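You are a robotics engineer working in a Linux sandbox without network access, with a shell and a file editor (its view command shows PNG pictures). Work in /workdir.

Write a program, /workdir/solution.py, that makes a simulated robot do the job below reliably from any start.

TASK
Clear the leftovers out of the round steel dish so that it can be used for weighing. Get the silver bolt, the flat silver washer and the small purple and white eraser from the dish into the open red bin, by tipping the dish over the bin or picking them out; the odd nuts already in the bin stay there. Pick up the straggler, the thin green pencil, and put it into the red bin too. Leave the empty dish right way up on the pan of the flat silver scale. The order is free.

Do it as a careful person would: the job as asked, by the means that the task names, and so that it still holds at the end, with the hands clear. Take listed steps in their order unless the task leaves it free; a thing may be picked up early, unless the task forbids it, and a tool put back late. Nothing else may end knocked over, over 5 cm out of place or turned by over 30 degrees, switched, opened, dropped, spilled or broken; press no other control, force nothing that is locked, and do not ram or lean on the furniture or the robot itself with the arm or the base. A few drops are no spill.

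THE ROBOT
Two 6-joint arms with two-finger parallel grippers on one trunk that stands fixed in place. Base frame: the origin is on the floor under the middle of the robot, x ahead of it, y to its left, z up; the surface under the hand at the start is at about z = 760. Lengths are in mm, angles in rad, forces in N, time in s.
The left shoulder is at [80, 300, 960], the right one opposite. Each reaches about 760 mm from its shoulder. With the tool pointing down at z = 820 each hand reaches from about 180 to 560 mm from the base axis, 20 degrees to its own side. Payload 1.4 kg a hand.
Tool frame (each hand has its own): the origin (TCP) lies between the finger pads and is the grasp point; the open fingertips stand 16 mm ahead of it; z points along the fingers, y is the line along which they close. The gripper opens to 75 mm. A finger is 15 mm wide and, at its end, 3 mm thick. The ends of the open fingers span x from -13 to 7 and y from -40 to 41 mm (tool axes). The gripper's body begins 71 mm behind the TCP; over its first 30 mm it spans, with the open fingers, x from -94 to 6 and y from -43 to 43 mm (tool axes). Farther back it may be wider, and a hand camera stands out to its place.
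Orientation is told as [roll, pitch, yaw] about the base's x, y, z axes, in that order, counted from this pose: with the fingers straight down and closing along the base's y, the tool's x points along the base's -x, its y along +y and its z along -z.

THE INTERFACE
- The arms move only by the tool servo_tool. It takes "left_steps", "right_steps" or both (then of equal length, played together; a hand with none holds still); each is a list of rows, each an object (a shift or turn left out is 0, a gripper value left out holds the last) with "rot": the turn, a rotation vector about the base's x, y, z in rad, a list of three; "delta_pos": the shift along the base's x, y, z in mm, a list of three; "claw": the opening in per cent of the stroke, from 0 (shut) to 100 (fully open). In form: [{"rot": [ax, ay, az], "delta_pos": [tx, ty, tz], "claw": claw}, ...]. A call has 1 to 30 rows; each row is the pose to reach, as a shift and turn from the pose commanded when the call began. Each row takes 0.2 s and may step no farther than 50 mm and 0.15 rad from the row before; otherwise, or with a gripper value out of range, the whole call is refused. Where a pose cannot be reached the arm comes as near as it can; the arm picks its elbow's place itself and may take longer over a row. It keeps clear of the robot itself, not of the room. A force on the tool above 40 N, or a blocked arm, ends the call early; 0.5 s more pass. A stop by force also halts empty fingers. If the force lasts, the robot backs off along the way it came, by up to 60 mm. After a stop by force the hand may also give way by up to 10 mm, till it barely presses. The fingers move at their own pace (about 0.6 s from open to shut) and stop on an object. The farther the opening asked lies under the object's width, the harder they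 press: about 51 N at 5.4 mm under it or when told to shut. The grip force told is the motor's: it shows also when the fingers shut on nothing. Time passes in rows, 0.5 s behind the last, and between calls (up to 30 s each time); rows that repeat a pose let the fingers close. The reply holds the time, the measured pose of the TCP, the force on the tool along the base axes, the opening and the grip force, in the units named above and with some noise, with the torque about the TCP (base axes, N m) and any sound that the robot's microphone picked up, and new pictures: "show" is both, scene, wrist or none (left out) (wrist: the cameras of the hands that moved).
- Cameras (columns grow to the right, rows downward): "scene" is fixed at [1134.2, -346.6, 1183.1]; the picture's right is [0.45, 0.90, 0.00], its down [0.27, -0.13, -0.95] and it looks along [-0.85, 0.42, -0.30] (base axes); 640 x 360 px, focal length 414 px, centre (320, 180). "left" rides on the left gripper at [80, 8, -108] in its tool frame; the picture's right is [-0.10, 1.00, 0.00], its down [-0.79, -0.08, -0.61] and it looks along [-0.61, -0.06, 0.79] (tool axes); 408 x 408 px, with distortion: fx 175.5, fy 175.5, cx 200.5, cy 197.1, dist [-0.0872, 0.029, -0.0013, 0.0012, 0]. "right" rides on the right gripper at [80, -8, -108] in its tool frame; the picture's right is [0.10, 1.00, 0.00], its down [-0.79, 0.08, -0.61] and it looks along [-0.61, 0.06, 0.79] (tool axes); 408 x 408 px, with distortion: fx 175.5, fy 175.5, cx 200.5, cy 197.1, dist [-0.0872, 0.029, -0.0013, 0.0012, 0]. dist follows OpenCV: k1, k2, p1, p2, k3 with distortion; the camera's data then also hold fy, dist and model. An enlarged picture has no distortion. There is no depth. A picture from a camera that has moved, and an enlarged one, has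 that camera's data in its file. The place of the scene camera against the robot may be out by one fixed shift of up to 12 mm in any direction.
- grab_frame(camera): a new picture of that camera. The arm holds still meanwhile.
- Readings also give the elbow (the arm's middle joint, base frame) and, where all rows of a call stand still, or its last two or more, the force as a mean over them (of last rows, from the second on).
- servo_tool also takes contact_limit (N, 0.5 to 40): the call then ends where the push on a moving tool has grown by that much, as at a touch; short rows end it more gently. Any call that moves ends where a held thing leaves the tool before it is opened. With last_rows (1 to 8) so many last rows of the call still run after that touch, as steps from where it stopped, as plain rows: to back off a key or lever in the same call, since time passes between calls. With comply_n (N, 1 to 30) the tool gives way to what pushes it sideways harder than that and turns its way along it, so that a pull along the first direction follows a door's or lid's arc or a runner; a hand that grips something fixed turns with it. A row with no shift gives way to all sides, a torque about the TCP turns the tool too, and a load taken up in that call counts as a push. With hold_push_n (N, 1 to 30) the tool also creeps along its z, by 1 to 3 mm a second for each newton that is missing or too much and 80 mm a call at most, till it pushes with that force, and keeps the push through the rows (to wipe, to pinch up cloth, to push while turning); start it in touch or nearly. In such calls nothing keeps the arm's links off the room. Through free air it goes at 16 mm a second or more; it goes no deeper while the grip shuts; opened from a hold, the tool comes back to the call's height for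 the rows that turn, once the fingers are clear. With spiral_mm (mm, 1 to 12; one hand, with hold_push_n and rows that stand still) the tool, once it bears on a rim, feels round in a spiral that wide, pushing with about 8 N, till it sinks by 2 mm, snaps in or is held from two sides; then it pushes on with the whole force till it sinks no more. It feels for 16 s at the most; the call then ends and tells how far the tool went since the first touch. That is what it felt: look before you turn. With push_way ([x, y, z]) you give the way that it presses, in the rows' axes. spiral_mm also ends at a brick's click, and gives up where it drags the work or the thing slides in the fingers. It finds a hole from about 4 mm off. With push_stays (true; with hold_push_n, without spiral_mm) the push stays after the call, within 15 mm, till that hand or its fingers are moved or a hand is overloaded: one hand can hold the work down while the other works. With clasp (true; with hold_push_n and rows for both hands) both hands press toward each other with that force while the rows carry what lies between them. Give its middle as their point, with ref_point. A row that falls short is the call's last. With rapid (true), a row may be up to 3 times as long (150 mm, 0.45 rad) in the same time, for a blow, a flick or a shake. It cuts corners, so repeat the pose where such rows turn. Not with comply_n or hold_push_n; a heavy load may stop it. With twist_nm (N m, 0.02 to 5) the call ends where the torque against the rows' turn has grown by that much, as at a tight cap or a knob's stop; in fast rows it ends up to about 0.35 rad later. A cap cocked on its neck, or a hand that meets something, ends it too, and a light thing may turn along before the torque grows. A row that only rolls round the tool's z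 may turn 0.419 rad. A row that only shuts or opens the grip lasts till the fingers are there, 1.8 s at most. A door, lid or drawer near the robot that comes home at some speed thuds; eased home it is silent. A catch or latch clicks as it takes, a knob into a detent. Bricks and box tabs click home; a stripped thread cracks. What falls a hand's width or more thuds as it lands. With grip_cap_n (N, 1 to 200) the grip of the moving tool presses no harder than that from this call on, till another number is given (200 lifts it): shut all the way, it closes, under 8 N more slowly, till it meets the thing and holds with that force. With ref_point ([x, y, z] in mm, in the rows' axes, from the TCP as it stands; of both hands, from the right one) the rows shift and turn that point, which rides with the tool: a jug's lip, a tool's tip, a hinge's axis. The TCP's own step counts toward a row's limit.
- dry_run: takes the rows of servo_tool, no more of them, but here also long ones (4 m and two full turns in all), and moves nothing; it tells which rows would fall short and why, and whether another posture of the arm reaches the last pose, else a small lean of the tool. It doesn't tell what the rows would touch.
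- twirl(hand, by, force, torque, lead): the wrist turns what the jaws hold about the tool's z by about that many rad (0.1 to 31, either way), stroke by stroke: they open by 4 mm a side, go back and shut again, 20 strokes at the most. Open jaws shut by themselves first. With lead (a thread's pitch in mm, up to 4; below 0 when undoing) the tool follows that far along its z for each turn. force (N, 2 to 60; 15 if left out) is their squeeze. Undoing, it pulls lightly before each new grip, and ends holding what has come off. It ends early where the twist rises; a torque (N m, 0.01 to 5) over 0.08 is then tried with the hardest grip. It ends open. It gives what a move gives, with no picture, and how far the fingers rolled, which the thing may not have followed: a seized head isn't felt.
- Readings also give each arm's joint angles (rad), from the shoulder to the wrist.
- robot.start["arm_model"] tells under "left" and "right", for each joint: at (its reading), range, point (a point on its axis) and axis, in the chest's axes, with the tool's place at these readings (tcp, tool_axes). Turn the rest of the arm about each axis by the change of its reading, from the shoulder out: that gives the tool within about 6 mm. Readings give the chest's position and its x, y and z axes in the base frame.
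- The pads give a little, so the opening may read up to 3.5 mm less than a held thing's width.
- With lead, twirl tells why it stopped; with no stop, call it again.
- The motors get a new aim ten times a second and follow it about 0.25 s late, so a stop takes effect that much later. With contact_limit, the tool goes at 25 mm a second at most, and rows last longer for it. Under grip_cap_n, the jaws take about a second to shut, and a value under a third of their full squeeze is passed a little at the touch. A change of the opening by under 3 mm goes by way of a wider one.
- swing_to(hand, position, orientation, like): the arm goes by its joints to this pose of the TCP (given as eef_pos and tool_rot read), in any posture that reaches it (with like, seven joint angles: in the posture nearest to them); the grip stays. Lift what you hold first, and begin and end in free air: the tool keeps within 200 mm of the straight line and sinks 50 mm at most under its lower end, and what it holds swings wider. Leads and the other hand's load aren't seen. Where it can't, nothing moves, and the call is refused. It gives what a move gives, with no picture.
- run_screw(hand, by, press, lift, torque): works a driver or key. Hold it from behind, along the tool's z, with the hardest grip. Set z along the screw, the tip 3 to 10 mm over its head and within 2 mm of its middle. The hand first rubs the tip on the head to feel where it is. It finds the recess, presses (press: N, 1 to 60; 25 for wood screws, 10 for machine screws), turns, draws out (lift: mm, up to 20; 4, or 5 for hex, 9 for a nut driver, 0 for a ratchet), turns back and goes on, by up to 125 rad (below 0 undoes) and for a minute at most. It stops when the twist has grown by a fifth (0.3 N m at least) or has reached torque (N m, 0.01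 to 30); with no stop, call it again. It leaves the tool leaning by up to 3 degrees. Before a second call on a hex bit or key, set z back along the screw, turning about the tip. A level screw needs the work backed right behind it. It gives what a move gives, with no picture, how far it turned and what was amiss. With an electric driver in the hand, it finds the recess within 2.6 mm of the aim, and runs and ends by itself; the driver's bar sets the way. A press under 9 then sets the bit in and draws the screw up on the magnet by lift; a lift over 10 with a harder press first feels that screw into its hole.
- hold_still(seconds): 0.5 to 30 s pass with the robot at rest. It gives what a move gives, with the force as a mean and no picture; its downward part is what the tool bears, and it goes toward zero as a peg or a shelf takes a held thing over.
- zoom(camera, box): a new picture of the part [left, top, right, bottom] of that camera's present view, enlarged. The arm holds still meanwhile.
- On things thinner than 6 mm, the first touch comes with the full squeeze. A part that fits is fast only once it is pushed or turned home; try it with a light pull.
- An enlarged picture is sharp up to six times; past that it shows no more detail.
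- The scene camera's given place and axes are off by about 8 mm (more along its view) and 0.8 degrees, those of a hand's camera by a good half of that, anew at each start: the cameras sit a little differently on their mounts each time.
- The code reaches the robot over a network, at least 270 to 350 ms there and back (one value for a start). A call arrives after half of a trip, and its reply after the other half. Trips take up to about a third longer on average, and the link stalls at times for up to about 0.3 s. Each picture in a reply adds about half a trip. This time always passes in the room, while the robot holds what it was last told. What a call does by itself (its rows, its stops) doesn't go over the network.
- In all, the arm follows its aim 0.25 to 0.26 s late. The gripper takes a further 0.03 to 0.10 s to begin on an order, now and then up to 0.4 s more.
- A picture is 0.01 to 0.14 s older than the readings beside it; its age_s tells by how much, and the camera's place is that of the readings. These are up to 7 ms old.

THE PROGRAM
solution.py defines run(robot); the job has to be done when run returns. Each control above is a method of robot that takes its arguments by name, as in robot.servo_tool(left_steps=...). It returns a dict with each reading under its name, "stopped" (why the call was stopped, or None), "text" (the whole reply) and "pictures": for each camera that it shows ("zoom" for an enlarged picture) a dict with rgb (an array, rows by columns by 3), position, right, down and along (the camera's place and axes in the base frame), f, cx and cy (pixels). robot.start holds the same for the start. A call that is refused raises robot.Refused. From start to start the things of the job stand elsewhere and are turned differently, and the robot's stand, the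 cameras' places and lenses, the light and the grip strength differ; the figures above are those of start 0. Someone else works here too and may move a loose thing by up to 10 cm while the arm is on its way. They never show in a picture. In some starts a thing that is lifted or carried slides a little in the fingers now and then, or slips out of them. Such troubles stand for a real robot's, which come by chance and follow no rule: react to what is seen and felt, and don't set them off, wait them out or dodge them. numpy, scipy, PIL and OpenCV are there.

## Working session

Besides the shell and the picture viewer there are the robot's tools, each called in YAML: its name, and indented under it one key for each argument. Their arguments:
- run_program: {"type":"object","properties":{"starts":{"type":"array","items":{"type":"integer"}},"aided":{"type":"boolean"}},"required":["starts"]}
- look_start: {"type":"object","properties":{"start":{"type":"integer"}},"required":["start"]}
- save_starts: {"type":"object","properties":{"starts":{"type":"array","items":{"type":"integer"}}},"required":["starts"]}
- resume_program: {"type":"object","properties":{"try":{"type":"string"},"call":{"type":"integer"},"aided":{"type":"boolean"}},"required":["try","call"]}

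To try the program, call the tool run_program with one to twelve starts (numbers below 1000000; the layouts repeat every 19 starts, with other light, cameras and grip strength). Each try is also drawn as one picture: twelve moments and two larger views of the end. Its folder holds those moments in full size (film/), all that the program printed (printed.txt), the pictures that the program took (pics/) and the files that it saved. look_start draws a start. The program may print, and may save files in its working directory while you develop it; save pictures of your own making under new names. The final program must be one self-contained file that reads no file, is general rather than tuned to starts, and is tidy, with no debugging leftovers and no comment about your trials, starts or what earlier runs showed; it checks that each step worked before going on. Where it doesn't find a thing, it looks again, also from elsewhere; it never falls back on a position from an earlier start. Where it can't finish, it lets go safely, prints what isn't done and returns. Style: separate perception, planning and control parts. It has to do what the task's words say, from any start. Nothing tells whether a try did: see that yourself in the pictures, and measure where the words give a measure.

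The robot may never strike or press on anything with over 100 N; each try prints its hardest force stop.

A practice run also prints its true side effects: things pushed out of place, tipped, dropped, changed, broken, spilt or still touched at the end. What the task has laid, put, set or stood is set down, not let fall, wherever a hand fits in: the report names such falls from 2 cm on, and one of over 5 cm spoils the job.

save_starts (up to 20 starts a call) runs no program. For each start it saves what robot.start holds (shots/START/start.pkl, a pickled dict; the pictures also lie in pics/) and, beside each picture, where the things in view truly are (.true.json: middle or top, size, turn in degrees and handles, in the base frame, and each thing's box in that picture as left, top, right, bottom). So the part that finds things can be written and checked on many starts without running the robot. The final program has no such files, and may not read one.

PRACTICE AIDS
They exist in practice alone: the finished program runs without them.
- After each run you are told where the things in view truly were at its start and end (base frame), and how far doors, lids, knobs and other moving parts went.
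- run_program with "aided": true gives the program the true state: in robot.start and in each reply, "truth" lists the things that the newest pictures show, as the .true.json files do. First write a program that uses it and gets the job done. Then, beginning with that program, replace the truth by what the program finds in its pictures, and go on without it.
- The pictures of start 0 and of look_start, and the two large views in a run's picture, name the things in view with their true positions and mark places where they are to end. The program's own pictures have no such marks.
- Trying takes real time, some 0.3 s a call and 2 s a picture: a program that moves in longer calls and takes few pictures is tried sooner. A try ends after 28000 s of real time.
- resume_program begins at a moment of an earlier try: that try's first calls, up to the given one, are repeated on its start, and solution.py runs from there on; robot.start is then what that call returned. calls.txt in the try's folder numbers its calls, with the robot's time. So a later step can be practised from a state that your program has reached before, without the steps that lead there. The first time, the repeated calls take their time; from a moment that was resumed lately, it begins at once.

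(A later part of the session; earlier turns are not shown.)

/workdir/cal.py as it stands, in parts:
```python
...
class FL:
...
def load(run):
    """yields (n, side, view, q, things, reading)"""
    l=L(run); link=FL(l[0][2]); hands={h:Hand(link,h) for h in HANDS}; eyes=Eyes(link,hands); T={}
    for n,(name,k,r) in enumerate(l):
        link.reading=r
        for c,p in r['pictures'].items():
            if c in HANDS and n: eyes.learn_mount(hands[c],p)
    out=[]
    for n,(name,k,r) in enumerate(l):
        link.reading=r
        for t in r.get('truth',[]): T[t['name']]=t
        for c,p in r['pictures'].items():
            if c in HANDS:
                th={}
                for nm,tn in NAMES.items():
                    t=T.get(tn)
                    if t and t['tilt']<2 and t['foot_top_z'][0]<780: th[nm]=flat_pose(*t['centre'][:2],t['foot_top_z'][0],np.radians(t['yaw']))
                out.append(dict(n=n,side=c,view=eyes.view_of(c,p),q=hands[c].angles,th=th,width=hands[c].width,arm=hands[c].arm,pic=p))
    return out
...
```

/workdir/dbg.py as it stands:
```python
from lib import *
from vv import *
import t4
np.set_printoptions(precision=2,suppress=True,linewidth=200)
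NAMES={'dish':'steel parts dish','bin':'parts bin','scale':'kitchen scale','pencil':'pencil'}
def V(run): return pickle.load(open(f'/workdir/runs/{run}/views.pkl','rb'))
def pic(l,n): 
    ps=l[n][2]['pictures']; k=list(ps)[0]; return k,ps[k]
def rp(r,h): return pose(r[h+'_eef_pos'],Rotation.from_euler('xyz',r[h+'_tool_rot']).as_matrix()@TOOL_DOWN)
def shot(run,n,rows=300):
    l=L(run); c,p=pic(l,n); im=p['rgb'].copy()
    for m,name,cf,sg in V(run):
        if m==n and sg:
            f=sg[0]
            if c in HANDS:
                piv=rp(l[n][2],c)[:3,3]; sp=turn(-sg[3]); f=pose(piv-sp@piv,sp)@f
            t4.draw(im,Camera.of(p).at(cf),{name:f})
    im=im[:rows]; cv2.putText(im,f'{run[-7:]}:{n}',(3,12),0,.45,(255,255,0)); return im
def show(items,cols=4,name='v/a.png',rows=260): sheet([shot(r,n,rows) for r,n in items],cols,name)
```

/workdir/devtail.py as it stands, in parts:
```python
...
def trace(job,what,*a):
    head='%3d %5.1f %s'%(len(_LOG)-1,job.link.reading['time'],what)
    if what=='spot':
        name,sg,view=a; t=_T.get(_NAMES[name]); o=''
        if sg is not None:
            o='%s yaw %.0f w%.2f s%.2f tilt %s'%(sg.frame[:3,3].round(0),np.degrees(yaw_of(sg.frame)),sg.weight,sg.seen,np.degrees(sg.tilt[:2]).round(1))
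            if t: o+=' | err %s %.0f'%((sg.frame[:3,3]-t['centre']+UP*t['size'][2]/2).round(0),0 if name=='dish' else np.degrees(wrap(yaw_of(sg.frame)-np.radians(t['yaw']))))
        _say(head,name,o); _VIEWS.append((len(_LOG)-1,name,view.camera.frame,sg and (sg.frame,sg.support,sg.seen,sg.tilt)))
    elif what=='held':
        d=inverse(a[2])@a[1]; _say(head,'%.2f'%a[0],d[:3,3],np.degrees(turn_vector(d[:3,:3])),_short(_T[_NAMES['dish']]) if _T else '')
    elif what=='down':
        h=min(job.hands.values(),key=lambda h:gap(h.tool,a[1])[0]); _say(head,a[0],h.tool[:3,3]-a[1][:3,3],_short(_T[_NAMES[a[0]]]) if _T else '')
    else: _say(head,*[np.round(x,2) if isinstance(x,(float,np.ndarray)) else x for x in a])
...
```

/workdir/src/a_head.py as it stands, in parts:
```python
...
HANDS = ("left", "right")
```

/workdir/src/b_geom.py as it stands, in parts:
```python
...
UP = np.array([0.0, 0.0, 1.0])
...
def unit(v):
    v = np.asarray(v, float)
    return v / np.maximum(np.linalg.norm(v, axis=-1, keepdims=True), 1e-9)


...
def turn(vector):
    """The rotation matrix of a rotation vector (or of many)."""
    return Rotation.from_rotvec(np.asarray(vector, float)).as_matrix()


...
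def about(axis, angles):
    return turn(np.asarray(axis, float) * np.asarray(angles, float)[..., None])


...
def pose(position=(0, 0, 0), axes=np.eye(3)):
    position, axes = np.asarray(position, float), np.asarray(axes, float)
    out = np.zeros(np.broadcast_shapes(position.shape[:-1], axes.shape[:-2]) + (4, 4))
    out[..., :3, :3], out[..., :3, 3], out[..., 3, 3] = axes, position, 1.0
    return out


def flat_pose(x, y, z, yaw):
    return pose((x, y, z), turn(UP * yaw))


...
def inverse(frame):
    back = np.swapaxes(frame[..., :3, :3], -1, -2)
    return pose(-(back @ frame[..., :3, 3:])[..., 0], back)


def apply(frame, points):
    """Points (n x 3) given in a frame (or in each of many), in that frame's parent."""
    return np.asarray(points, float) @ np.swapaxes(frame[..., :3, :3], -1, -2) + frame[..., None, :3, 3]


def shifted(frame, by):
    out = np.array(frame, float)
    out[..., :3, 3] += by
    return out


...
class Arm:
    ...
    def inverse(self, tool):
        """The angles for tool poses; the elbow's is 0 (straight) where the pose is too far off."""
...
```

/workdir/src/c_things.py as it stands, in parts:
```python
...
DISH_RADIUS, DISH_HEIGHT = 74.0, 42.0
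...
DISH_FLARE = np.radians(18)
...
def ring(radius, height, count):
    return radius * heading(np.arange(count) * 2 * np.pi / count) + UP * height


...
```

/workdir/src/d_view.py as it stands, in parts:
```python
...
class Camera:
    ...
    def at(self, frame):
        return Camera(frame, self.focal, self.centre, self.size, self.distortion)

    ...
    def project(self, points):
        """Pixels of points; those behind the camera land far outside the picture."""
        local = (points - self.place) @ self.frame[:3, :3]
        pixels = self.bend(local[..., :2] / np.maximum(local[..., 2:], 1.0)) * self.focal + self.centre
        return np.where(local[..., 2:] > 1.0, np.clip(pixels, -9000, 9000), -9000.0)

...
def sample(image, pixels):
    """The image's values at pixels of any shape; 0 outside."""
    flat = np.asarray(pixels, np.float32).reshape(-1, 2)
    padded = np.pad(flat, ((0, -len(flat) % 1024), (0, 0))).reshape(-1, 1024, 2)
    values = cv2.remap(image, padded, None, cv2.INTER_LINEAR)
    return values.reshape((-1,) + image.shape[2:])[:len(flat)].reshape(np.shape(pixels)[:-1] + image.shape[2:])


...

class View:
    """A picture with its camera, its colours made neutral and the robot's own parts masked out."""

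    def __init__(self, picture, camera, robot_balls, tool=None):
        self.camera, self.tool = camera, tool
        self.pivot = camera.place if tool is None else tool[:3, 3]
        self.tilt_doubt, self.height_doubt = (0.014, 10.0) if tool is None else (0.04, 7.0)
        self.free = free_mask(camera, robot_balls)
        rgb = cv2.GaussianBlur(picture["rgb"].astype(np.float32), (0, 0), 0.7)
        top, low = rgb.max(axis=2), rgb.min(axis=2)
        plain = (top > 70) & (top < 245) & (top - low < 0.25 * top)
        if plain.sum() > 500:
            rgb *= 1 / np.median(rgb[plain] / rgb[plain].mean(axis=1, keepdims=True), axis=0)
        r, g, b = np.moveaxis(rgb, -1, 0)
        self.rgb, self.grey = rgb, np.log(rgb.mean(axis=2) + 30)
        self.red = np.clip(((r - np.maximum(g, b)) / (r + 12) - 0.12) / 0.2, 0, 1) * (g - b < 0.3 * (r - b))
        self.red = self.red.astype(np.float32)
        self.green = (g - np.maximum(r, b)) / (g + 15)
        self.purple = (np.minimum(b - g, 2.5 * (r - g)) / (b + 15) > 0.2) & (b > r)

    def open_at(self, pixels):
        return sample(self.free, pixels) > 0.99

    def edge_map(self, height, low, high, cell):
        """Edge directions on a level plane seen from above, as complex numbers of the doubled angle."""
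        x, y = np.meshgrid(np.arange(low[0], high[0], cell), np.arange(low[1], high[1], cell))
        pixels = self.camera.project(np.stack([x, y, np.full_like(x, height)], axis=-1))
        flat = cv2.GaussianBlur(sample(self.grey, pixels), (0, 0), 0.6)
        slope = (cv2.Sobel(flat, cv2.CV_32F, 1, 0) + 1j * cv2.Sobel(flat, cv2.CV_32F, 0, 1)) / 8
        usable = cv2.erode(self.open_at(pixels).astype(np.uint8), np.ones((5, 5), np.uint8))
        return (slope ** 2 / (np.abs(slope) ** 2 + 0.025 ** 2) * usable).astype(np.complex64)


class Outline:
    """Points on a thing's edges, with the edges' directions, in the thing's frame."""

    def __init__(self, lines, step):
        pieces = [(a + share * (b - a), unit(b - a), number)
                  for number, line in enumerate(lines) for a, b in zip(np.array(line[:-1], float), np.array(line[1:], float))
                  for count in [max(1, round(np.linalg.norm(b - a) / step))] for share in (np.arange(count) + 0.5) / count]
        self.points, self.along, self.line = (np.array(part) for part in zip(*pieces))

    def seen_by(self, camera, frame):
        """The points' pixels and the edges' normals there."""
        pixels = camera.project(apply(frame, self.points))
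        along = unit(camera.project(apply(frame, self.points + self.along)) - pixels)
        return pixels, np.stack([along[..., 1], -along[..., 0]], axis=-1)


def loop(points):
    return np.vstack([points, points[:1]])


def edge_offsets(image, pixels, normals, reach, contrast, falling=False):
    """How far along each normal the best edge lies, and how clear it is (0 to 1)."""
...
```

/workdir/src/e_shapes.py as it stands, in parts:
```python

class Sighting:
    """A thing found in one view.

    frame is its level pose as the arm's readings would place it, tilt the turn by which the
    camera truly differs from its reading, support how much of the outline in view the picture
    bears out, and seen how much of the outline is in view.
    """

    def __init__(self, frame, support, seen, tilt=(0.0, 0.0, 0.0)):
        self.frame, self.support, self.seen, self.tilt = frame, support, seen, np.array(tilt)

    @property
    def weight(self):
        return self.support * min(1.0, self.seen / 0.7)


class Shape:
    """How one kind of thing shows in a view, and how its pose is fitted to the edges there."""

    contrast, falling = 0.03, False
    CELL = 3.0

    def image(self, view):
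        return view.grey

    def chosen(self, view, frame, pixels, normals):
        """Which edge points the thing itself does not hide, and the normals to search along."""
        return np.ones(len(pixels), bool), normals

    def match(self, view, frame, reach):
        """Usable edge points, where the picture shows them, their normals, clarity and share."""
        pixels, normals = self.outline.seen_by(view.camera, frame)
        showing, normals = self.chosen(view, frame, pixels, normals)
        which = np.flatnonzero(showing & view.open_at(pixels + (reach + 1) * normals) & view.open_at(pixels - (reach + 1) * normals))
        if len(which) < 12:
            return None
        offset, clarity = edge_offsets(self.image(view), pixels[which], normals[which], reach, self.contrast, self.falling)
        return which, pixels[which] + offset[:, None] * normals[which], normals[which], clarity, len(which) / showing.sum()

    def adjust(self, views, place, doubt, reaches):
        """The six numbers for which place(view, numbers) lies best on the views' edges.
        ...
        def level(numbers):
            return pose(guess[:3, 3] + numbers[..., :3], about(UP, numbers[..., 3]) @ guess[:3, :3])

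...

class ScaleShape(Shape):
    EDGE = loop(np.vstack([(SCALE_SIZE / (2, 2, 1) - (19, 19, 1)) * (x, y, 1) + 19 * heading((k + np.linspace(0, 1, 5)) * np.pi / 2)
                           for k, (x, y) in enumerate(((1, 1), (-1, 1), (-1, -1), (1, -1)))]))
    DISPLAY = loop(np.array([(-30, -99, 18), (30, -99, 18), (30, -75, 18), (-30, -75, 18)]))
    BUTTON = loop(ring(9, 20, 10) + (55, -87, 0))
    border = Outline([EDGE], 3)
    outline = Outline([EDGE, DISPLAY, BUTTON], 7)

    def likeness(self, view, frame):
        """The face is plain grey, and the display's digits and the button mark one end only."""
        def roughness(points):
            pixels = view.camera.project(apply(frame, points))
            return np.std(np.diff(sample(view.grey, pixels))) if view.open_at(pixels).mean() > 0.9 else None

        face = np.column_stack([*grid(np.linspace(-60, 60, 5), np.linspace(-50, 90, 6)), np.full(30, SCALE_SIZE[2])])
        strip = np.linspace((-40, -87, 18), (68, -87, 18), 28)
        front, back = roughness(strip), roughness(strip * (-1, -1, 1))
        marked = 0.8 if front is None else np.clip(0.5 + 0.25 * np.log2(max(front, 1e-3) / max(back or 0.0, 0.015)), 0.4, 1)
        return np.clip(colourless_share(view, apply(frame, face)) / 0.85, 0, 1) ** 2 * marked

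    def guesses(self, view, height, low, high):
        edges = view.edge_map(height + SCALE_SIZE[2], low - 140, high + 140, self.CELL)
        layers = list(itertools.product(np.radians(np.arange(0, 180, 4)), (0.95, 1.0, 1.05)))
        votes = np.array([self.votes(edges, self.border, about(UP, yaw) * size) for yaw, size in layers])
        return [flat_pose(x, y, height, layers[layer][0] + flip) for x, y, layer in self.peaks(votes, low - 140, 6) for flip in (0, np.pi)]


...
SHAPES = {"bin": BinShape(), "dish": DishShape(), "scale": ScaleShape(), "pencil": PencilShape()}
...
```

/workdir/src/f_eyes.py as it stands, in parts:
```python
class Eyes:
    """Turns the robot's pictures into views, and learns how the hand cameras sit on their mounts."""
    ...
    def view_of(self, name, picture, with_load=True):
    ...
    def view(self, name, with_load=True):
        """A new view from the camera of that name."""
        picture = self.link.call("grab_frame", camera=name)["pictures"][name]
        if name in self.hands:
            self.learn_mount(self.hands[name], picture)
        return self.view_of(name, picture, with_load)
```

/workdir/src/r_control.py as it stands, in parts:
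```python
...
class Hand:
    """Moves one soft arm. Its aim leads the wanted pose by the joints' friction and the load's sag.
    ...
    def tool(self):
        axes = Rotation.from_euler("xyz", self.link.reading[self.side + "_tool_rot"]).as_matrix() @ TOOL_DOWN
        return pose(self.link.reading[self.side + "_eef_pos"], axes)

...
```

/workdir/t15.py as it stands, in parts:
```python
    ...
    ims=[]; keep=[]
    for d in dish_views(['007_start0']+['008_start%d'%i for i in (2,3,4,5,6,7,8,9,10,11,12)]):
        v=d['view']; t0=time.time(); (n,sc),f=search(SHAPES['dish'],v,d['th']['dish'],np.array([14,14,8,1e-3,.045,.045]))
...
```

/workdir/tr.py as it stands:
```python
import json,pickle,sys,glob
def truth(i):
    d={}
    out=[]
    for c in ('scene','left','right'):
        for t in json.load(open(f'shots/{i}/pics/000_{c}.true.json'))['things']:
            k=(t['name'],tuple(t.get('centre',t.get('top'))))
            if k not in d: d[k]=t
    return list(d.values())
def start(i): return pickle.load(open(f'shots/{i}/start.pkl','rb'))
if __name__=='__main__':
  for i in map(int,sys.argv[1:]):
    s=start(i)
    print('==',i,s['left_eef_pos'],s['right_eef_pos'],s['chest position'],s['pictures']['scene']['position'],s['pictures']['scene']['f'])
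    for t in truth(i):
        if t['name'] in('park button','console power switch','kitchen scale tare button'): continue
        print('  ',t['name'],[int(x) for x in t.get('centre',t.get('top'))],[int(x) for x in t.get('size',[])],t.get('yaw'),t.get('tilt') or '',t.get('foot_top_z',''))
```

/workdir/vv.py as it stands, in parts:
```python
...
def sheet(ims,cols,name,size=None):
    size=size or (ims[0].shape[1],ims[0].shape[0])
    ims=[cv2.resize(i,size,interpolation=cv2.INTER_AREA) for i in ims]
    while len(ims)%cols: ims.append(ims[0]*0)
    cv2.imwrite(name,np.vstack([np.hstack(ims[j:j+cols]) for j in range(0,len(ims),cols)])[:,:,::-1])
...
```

```bash
cd /workdir && python - <<'E'
import re
s=open('src/d_view.py').read()
s=s.replace('''        self.purple = (np.minimum(b - g, 2.5 * (r - g)) / (b + 15) > 0.2) & (b > r)
''','''        self.purple = ((np.minimum(b - g, 2.5 * (r - g)) / (b + 15) > 0.2) & (b > r)).astype(np.float32)
        self.edges = edge_directions(self.grey, 0.02) * self.free[..., None]
        self.fields = {}
''')
s=s.replace('''class View:
''','''def edge_directions(image, contrast):
    """The edges' normals as vectors of the doubled angle; 1 long where an edge is clear."""
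    slope = (cv2.Sobel(image, cv2.CV_32F, 1, 0) + 1j * cv2.Sobel(image, cv2.CV_32F, 0, 1)) / 8
    doubled = slope ** 2 / (np.abs(slope) ** 2 + contrast ** 2)
    return np.dstack([doubled.real, doubled.imag]).astype(np.float32)


class View:
''')
a=s.index('    def edge_map(self'); b=s.index('class Outline:')
s=s[:a]+'''    def edge_field(self, blur):
        """The edge directions, smoothed, less those of their wider surroundings."""
        if blur not in self.fields:
            self.fields[blur] = cv2.GaussianBlur(self.edges, (0, 0), blur) - 0.7 * cv2.GaussianBlur(self.edges, (0, 0), 3 * blur + 3)
        return self.fields[blur]

    def edge_map(self, height, low, high, cell):
        """The edge directions on a level plane, seen from above."""
        x, y = np.meshgrid(np.arange(low[0], high[0], cell), np.arange(low[1], high[1], cell))
        pixels = self.camera.project(np.stack([x, y, np.full_like(x, height)], axis=-1))
        usable = cv2.erode(self.open_at(pixels).astype(np.uint8), np.ones((5, 5), np.uint8))
        return edge_directions(cv2.GaussianBlur(sample(self.grey, pixels), (0, 0), 0.6), 0.025) * usable[..., None]

    def misread(self, tilt):
        """The shift of a thing's seeming pose when the camera is tilted against its reading (about x and y)."""
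        spin = turn(tilt @ np.eye(3)[:2])
        return pose(self.pivot - spin @ self.pivot, spin)


'''+s[b:]
s=s.replace('''    def seen_by(self, camera, frame):
        """The points' pixels and the edges' normals there."""
        pixels = camera.project(apply(frame, self.points))
        along = unit(camera.project(apply(frame, self.points + self.along)) - pixels)
''','''    def seen_by(self, camera, frame, which=slice(None)):
        """The points' pixels and the edges' normals there."""
        pixels = camera.project(apply(frame, self.points[which]))
        along = unit(camera.project(apply(frame, self.points[which] + self.along[which])) - pixels)
''')
s=s.rstrip('\n')+'\n'
open('src/d_view.py','w').write(s)

s=open('src/e_shapes.py').read()
a=s.index('class Sighting:'); b=s.index('class ScaleShape(')
s=s[:a]+'''class Sighting:
    """A thing found in one view.

    frame is its level pose as the arm's readings would place it, tilt the turn by which the
    camera truly differs from its reading, support how much of the outline in view the picture
    bears out, and seen how much of the outline is in view.
    """

    def __init__(self, frame, support, seen, tilt=(0.0, 0.0)):
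        self.frame, self.support, self.seen, self.tilt = frame, support, seen, -np.append(tilt, 0)

    @property
    def weight(self):
        return self.support * min(1.0, self.seen / 0.7)

    def seeming(self, view):
        """The pose at which the thing shows to the view's camera."""
        return view.misread(-self.tilt[:2]) @ self.frame


def nudged(frame, numbers):
    """A pose shifted by the first three numbers and turned about the vertical by the fourth."""
    return pose(frame[:3, 3] + numbers[..., :3], about(UP, numbers[..., 3]) @ frame[:3, :3])


class Shape:
    """How one kind of thing shows in a view, and how its pose is fitted to the edges there."""

    contrast, falling = 0.03, False
    CELL = 3.0

    def image(self, view):
        return view.grey

    def chosen(self, view, frame, pixels, normals):
        """Which edge points the thing itself does not hide, and the normals to search along."""
        return np.ones(len(pixels), bool), normals

    def likeness(self, view, frame):
        """From 0 to 1: whether the colours inside the outline suit the thing."""
        return 1.0

    def match(self, view, frame, reach):
        """Usable edge points, where the picture shows them, their normals, clarity and share."""
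        pixels, normals = self.outline.seen_by(view.camera, frame)
        showing, normals = self.chosen(view, frame, pixels, normals)
        which = np.flatnonzero(showing & view.open_at(pixels + (reach + 1) * normals) & view.open_at(pixels - (reach + 1) * normals))
        if len(which) < 12:
            return None
        offset, clarity = edge_offsets(self.image(view), pixels[which], normals[which], reach, self.contrast, self.falling)
        return which, pixels[which] + offset[:, None] * normals[which], normals[which], clarity, len(which) / showing.sum()

    def fit(self, view, guess):
        """The sighting of the thing standing near a guess: the outline is drawn onto the nearest edges."""
        def place(numbers):
            return view.misread(numbers[..., 4:]) @ nudged(guess, numbers)

        doubt = np.array([40, 40, view.height_doubt, 0.3, view.tilt_doubt, view.tilt_doubt])
        numbers, probes = np.zeros(6), np.vstack([np.zeros(6), np.diag(doubt * 1e-3)])
        for reach in (6, 6, 4, 3, 2, 2):
            matched = self.match(view, place(numbers), reach)
            if matched is None:
                return Sighting(guess, 0.0, 0.0)
            which, found, normals, clarity, seen = matched
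            for _ in range(3):
                misses = np.sum((view.camera.project(apply(place(numbers + probes), self.outline.points[which])) - found) * normals, -1)
                slopes = (misses[1:] - misses[0]).T * 1e3
                weights = clarity ** 2 / (1 + (misses[0] / max(0.8, reach / 3)) ** 2) * min(1, 40 / len(which)) / max(0.6, reach / 5) ** 2
                normal = slopes.T @ (weights[:, None] * slopes) + np.eye(6)
                numbers = numbers - doubt * np.linalg.solve(normal, slopes.T @ (weights * misses[0]) + numbers / doubt)
        support = np.mean(np.minimum(clarity / 0.6, 1) * np.exp(-0.5 * misses[0] ** 2)) - 0.004 * np.sum((numbers / doubt) ** 2)
        return Sighting(nudged(guess, numbers), support * self.likeness(view, place(numbers)), seen, numbers[4:])

    def find(self, view, height, low, high):
        """The best sighting of the thing standing at that height between two corners, or None."""
        fits = [self.fit(view, guess) for guess in self.guesses(view, height, np.asarray(low, float), np.asarray(high, float))]
        return max(fits, key=lambda sighting: sighting.weight, default=None)

    def votes(self, edges, outline, frame):
        """How well the outline, turned and scaled by frame, fits the edge map at each cell."""
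        points, along = outline.points @ frame[:2].T / self.CELL, unit(outline.along @ frame[:2].T)
        half = int(np.abs(points).max()) + 4
        kernel = np.zeros((2 * half + 1, 2 * half + 1, 2), np.float32)
        cells = np.round(points).astype(int) + half
        np.add.at(kernel, (cells[:, 1], cells[:, 0]), -doubled(along) / len(points))
        return sum(cv2.filter2D(part, -1, weights, borderType=cv2.BORDER_CONSTANT)
                   for part, weights in zip(cv2.split(edges), cv2.split(cv2.GaussianBlur(kernel, (0, 0), 0.9))))

    def peaks(self, votes, low, count):
        """The x, y and layer of the strongest separate peaks in a stack of vote maps."""
        best = votes.max(axis=0)
        rows, columns = np.nonzero((best == ndimage.maximum_filter(best, 5)) & (best > 0.08))
        order = np.argsort(-best[rows, columns])[:count]
        return [(*(low + self.CELL * np.array([columns[i], rows[i]])), votes[:, rows[i], columns[i]].argmax()) for i in order]


def colourless_share(view, points):
    """The share of the visible points where the picture has hardly any colour and is not black."""
    pixels = view.camera.project(points)
    colours = sample(view.rgb, pixels)[view.open_at(pixels)]
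    if len(colours) == 0:
        return 0.0
    return np.mean((np.ptp(colours, axis=1) < 0.25 * colours.max(axis=1)) & (colours.max(axis=1) > 35))


class DishShape(Shape):
    """The dish mirrors its surroundings, so it is fitted by sampling poses, not by following edges."""

    rim = Outline([loop(ring(DISH_RADIUS, DISH_HEIGHT - 1, 144))], 20)
    outline = Outline([loop(ring(DISH_RADIUS, DISH_HEIGHT - 1, 72)), loop(ring(62, 9, 40)), loop(ring(63, 9, 40))], 20)
    CLEAR = 0.45

    def in_sight(self, view, frame, points):
        """How far from the dish's axis the sight lines to points in its frame cross the rim's level."""
        to_eye = apply(inverse(frame), view.camera.place[None])[0] - points
        at_rim = points + to_eye * ((DISH_HEIGHT - points[..., 2:]) / np.maximum(to_eye[..., 2:], 1.0))
        return np.hypot(at_rim[..., 0], at_rim[..., 1])

    def chosen(self, view, frame, pixels, normals):
        points, line = self.outline.points, self.outline.line
        radius, to_eye = self.in_sight(view, frame, points), apply(inverse(frame), view.camera.place[None])[0] - points
        facing = np.sum(to_eye * (unit(points * (1, 1, 0)) - UP * np.tan(DISH_FLARE)), axis=1) > 0
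        return (line == 0) | ((line == 1) & (radius < DISH_RADIUS - 5)) | ((line == 2) & facing & (radius > DISH_RADIUS + 5)), normals

    def likeness(self, view, frame):
        inside = np.vstack([ring(radius, DISH_HEIGHT, 16) for radius in (30, 50, 65)])
        return np.clip(colourless_share(view, apply(frame, inside)) / 0.65, 0, 1)

    def search(self, view, place, spread):
        """The numbers, about spread from 0, for which place(numbers) lies best on the edges; support; share seen."""
        random, start = np.random.default_rng(0), place(np.zeros(6))
        which = np.flatnonzero(self.chosen(view, start, *self.outline.seen_by(view.camera, start))[0])
        draws = random.normal(size=(4000, 6))
        for blur, keep, jitter, step in ((3.5, 150, 0.25, 3), (2.5, 60, 0.12, 2), (1.5, 30, 0.06, 2), (1.0, 15, 0.03, 1), (1.0, 1, 0, 1)):
            pixels, normals = self.outline.seen_by(view.camera, place(draws * spread), which[::step])
            scores = np.sum(sample(view.edge_field(blur), pixels) * doubled(normals), axis=-1).mean(axis=-1) - 0.002 * np.sum(draws ** 2, axis=1)
            best = np.argsort(-scores)[:keep]
            draws = np.vstack([draws[best], np.repeat(draws[best], 1200 // keep, axis=0) + jitter * random.normal(size=(1200, 6))])
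        numbers, seen = draws[0] * spread, view.open_at(pixels[best[0]]).mean()
        return numbers, scores[best[0]] / self.CLEAR / max(seen, 0.3) * self.likeness(view, place(numbers)), seen

    def fit(self, view, guess, reach=12.0):
        spread = np.array([reach, reach, view.height_doubt, 0, view.tilt_doubt, view.tilt_doubt])
        numbers, support, seen = self.search(view, lambda numbers: view.misread(numbers[..., 4:]) @ nudged(guess, numbers), spread)
        return Sighting(nudged(guess, numbers), support, seen, numbers[4:])

    def fit_held(self, view, grip, swing=0.1):
        """The grip with which the dish hangs in the fingers, and how well the picture bears it out."""
        def held(numbers):
            return pose(numbers[..., :3], turn(numbers[..., 3:])) @ inverse(grip)

        numbers, support, seen = self.search(view, lambda numbers: view.tool @ held(numbers), np.array([4, 2, 4, 0.05, swing, 0.05]))
        return inverse(held(numbers)), support * min(1.0, seen / 0.6)

    def guesses(self, view, height, low, high):
        edges = view.edge_map(height + DISH_HEIGHT, low - 90, high + 90, self.CELL)
        votes = np.array([self.votes(edges, self.rim, np.eye(3) * size) for size in (0.93, 0.965, 1.0, 1.035, 1.07)])
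        return [flat_pose(x, y, height, 0) for x, y, _ in self.peaks(votes, low - 90, 7)]


'''+s[b:]
open('src/e_shapes.py','w').write(s)
s=open('src/d_view.py').read()
s=s.replace('''def edge_directions(image, contrast):
    """The edges' normals as vectors of the doubled angle; 1 long where an edge is clear."""
    slope = (cv2.Sobel(image, cv2.CV_32F, 1, 0) + 1j * cv2.Sobel(image, cv2.CV_32F, 0, 1)) / 8
    doubled = slope ** 2 / (np.abs(slope) ** 2 + contrast ** 2)
    return np.dstack([doubled.real, doubled.imag]).astype(np.float32)
''','''def doubled(vectors):
    """Plane vectors with their angles doubled, so that opposite ones become the same."""
    x, y = vectors[..., 0], vectors[..., 1]
    return np.stack([x * x - y * y, 2 * x * y], axis=-1)


def edge_directions(image, contrast):
    """The doubled normals of the image's edges; they are 1 long where an edge is clear."""
    slope = np.dstack([cv2.Sobel(image, cv2.CV_32F, 1, 0), cv2.Sobel(image, cv2.CV_32F, 0, 1)]) / 8
    return doubled(slope) / (np.sum(slope ** 2, axis=-1, keepdims=True) + contrast ** 2)
''')
open('src/d_view.py','w').write(s)
E
cat > t17.py <<'E'
from cal import *
import time
S=SHAPES['dish']; ims=[]
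for run in ['007_start0']+['008_start%d'%i for i in (2,3,4,5,6,7,8,9,10,11,12)]:
    vs={n for n,name,cf,sg in V(run) if name=='dish'}; o=''; first=True; last=None
    for d in load(run):
        if d['n'] in vs and 'dish' in d['th']:
            v=d['view']; t=d['th']['dish']; far=v.camera.place[2]-760>200 and abs(v.tool[2,2])>.75
            t0=time.time(); sg=S.find(v,t[2,3],t[:2,3]-130,t[:2,3]+130) if far else S.fit(v,t)
            w=S.fit(v,shifted(t,(50,-40,0)))
            print(run[9:],d['n'],'far' if far else 'hov','w%.2f s%.2f'%(sg.weight,sg.seen),(sg.frame-t)[:3,3].round(0),np.degrees(sg.tilt[:2]).round(1),'wrong w%.2f'%w.weight,(w.frame-t)[:2,3].round(0),'%.1f'%(time.time()-t0))
            if far:
                x,y=np.meshgrid(np.arange(-80,80,1.),np.arange(-80,80,1.)); P=apply(sg.seeming(v),np.stack([x,-y,x*0+14],-1).reshape(-1,3)).reshape(160,160,3)
                ims.append(np.clip(sample(v.rgb,v.camera.project(P)),0,255).astype(np.uint8))
sheet(ims,8,'v/a.png')
E
python t17.py
```

```text
0 36 far w1.01 s1.00 [ 8.  5. 11.] [ 0.1 -0.9] wrong w0.35 [ 20. -16.] 0.7
0 39 hov w0.99 s1.00 [ 2. -1.  3.] [-2.4 -1.2] wrong w0.56 [ 67. -24.] 0.2
0 41 hov w0.96 s1.00 [ 2. -4.  3.] [-2.4 -1. ] wrong w0.54 [ 68. -28.] 0.2
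0 70 far w0.83 s1.00 [ 2.  1. -6.] [ 0.1 -1.1] wrong w0.44 [ 30. -26.] 0.7
2 36 far w1.01 s1.00 [ 5.  5. 13.] [ 1.8 -1. ] wrong w0.58 [25. -8.] 0.7
2 38 hov w0.97 s1.00 [-0.  1.  5.] [-0.2  1.2] wrong w0.60 [ 36. -31.] 0.2
2 41 hov w0.95 s1.00 [-1. -1.  5.] [0.2 2.4] wrong w0.60 [ 35. -26.] 0.2
3 35 far w0.90 s1.00 [-12.   7.  -4.] [1.4 2.1] wrong w0.26 [14. -7.] 0.7
3 37 hov w0.88 s1.00 [  4.   2. -10.] [-0.2 -1.7] wrong w0.61 [24. -1.] 0.2
3 39 hov w0.72 s0.79 [ 4.  6. -6.] [-0.4 -0.5] wrong w0.50 [ 48. -18.] 0.2
3 41 hov w0.61 s0.51 [  9.  12. -10.] [ 1.7 -2.3] wrong w0.32 [ 55. -10.] 0.2
4 38 far w1.00 s1.00 [-4. -5. -4.] [0.1 0.9] wrong w0.29 [ 13. -22.] 0.8
4 42 hov w0.79 s0.96 [-2. -3.  4.] [3.5 1.7] wrong w0.65 [ 55. -31.] 0.2
4 46 hov w0.59 s0.91 [15. -9.  5.] [ 1.6 -1.6] wrong w0.55 [ 31. -59.] 0.2
4 49 hov w0.92 s1.00 [-4. -5.  6.] [2.8 2.5] wrong w0.68 [ 63. -22.] 0.2
4 52 hov w0.86 s1.00 [-4. -5.  6.] [2.8 2.5] wrong w0.71 [ 43. -27.] 0.2
4 79 far w0.86 s1.00 [-5.  0.  7.] [3.  0.4] wrong w0.57 [ 12. -27.] 0.9
4 81 far w1.13 s0.99 [-5. -3.  7.] [ 1.7 -1.3] wrong w0.43 [ 14. -20.] 0.8
5 36 far w0.99 s1.00 [  1.   5. -10.] [-0.3  0.3] wrong w0.30 [14. -3.] 0.7
5 38 hov w0.81 s1.00 [ 20. -18.  -8.] [-2.4 -0.5] wrong w0.78 [ 24. -28.] 0.2
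6 37 far w1.02 s1.00 [  8. -10.  10.] [ 1.6 -3.2] wrong w0.79 [  6. -14.] 0.8
6 39 far w0.99 s1.00 [ 10. -14.   3.] [1.  0.3] wrong w0.93 [ 15. -14.] 0.8
6 42 hov w1.09 s1.00 [-4. -9.  6.] [0.9 0.3] wrong w0.57 [ 66. -20.] 0.2
6 44 hov w1.07 s1.00 [-5. -9.  7.] [0.8 0.3] wrong w0.67 [ 19. -12.] 0.2
6 78 far w0.85 s1.00 [-4. -5.  6.] [4.8 0.3] wrong w0.49 [ 12. -28.] 0.7
7 35 far w1.05 s1.00 [  1. -10.   1.] [-1.2 -1. ] wrong w0.31 [ 16. -18.] 0.7
7 37 hov w1.09 s0.96 [ 1. -1.  2.] [-1.9 -2.1] wrong w0.39 [ 43. -43.] 0.2
7 39 hov w1.06 s1.00 [ 2. -1.  3.] [-1.7 -2.1] wrong w0.42 [ 42. -40.] 0.2
7 67 far w0.93 s1.00 [-5.  4. -1.] [1.  0.1] wrong w0.48 [ 21. -17.] 0.7
8 10 far w0.94 s1.00 [ 4.  5. 12.] [3.5 3.3] wrong w0.73 [23. -4.] 0.7
8 12 far w0.85 s1.00 [ -3. -19.  15.] [0.1 5.6] wrong w0.65 [ 22. -15.] 0.7
8 15 hov w0.74 s0.92 [ -7. -17.  16.] [2.  2.2] wrong w0.69 [ 51. -29.] 0.2
8 18 hov w0.54 s0.90 [ 10. -27.  15.] [-0.1 -0.1] wrong w0.56 [ 33. -43.] 0.2
9 38 far w0.97 s1.00 [ 7. -6.  6.] [0.5 0.6] wrong w0.70 [14. -6.] 0.7
9 41 hov w0.86 s1.00 [ 3. -2.  5.] [1.2 3.2] wrong w0.57 [ 58. -11.] 0.2
9 43 hov w0.88 s0.96 [-1. -4.  8.] [-1.9  1.1] wrong w0.52 [42. -9.] 0.2
9 46 hov w0.88 s1.00 [-3. -3. 10.] [-0.8  1.9] wrong w0.54 [ 58. -14.] 0.2
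9 48 hov w0.88 s1.00 [-3. -5.  9.] [-0.1  2.4] wrong w0.64 [ 32. -13.] 0.2
10 10 far w0.98 s0.96 [-4.  1. -0.] [-1.5  0.1] wrong w0.35 [ 23. -15.] 0.7
10 14 hov w0.75 s1.00 [ 2.  2. -3.] [ 2.6 -2. ] wrong w0.56 [ 45. -55.] 0.2
10 17 hov w0.50 s0.35 [ 15. -11. -12.] [ 1.9 -0. ] wrong w0.37 [ 24. -21.] 0.2
10 20 hov w0.57 s0.34 [11.  6. -5.] [0.5 0.3] wrong w0.36 [ 69. -51.] 0.2
11 46 far w0.99 s1.00 [ 0. 11.  7.] [ 0.9 -0.4] wrong w0.37 [ 17. -14.] 0.8
11 50 hov w0.91 s0.97 [5. 5. 4.] [0.9 2.4] wrong w0.48 [ 60. -36.] 0.2
11 52 hov w0.87 s1.00 [4. 4. 5.] [0.7 2.1] wrong w0.43 [ 44. -47.] 0.2
11 82 hov w0.81 s1.00 [ 5. -5.  5.] [-1.  -0.9] wrong w0.73 [13. -6.] 0.2
12 10 far w0.97 s1.00 [-0. -1. -1.] [1.1 1.5] wrong w0.39 [ 19. -18.] 0.9
12 13 hov w0.88 s0.98 [-2. -4.  5.] [1.5 1. ] wrong w0.64 [ 25. -19.] 0.2
12 41 far w0.89 s1.00 [-5. -0.  9.] [2.7 1.4] wrong w0.51 [  7. -19.] 0.8
```

View /workdir/v/a.png

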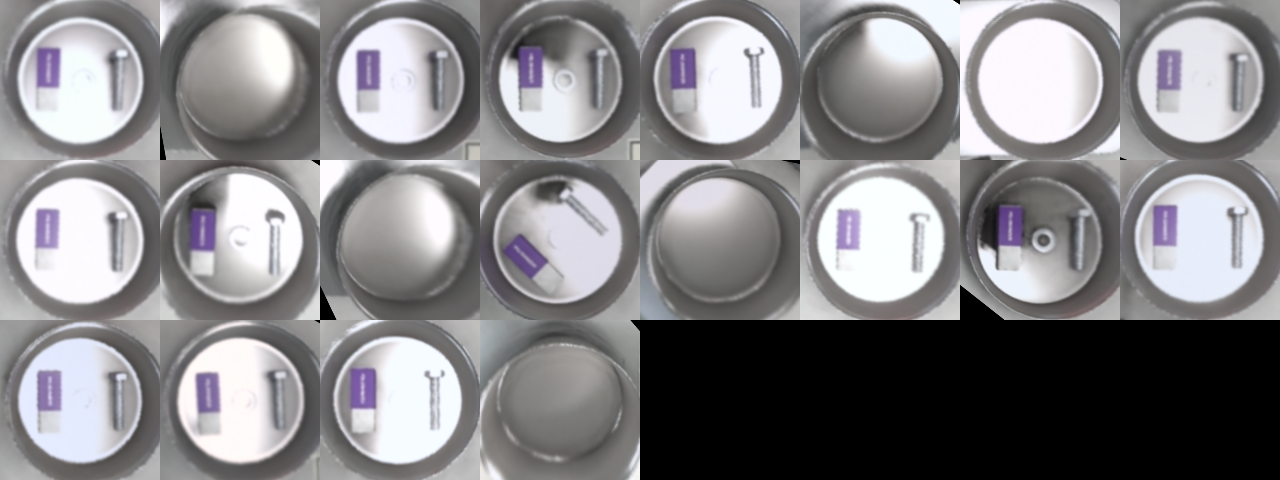

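```bash
cd /workdir && cat > t18.py <<'E'
from cal import *
from tr import *
S=SHAPES['scale']; ims=[]
def rect(v,sg):
    x,y=np.meshgrid(np.arange(-100,100,1.),np.arange(50,125,1.)); P=apply(sg.seeming(v),np.stack([x,-y,x*0+18],-1).reshape(-1,3)).reshape(75,200,3)
    im=np.clip(sample(v.rgb,v.camera.project(P)),0,255).astype(np.uint8); cv2.putText(im,'%.2f'%sg.weight,(3,12),0,.45,(255,0,0)); return im
for run in ['007_start0']+['008_start%d'%i for i in (2,3,4,5,6,7,8,9,10,11,12)]:
    vs={n for n,name,cf,sg in V(run) if name=='scale'}
    for d in load(run):
        if d['n'] in vs:
            v=d['view']; t=d['th']['scale']; ims.append(rect(v,S.find(v,760,t[:2,3]-130,t[:2,3]+130)))
for i in range(0,38,2):
    s=start(i); link=FL(s); hands={h:Hand(link,h) for h in HANDS}; v=Eyes(link,hands).view_of('scene',s['pictures']['scene'])
    ims.append(rect(v,S.find(v,760,(-100,-500),(750,720))))
sheet(ims,6,'v/a.png')
E
python t18.py
```

```text
(no output)
```

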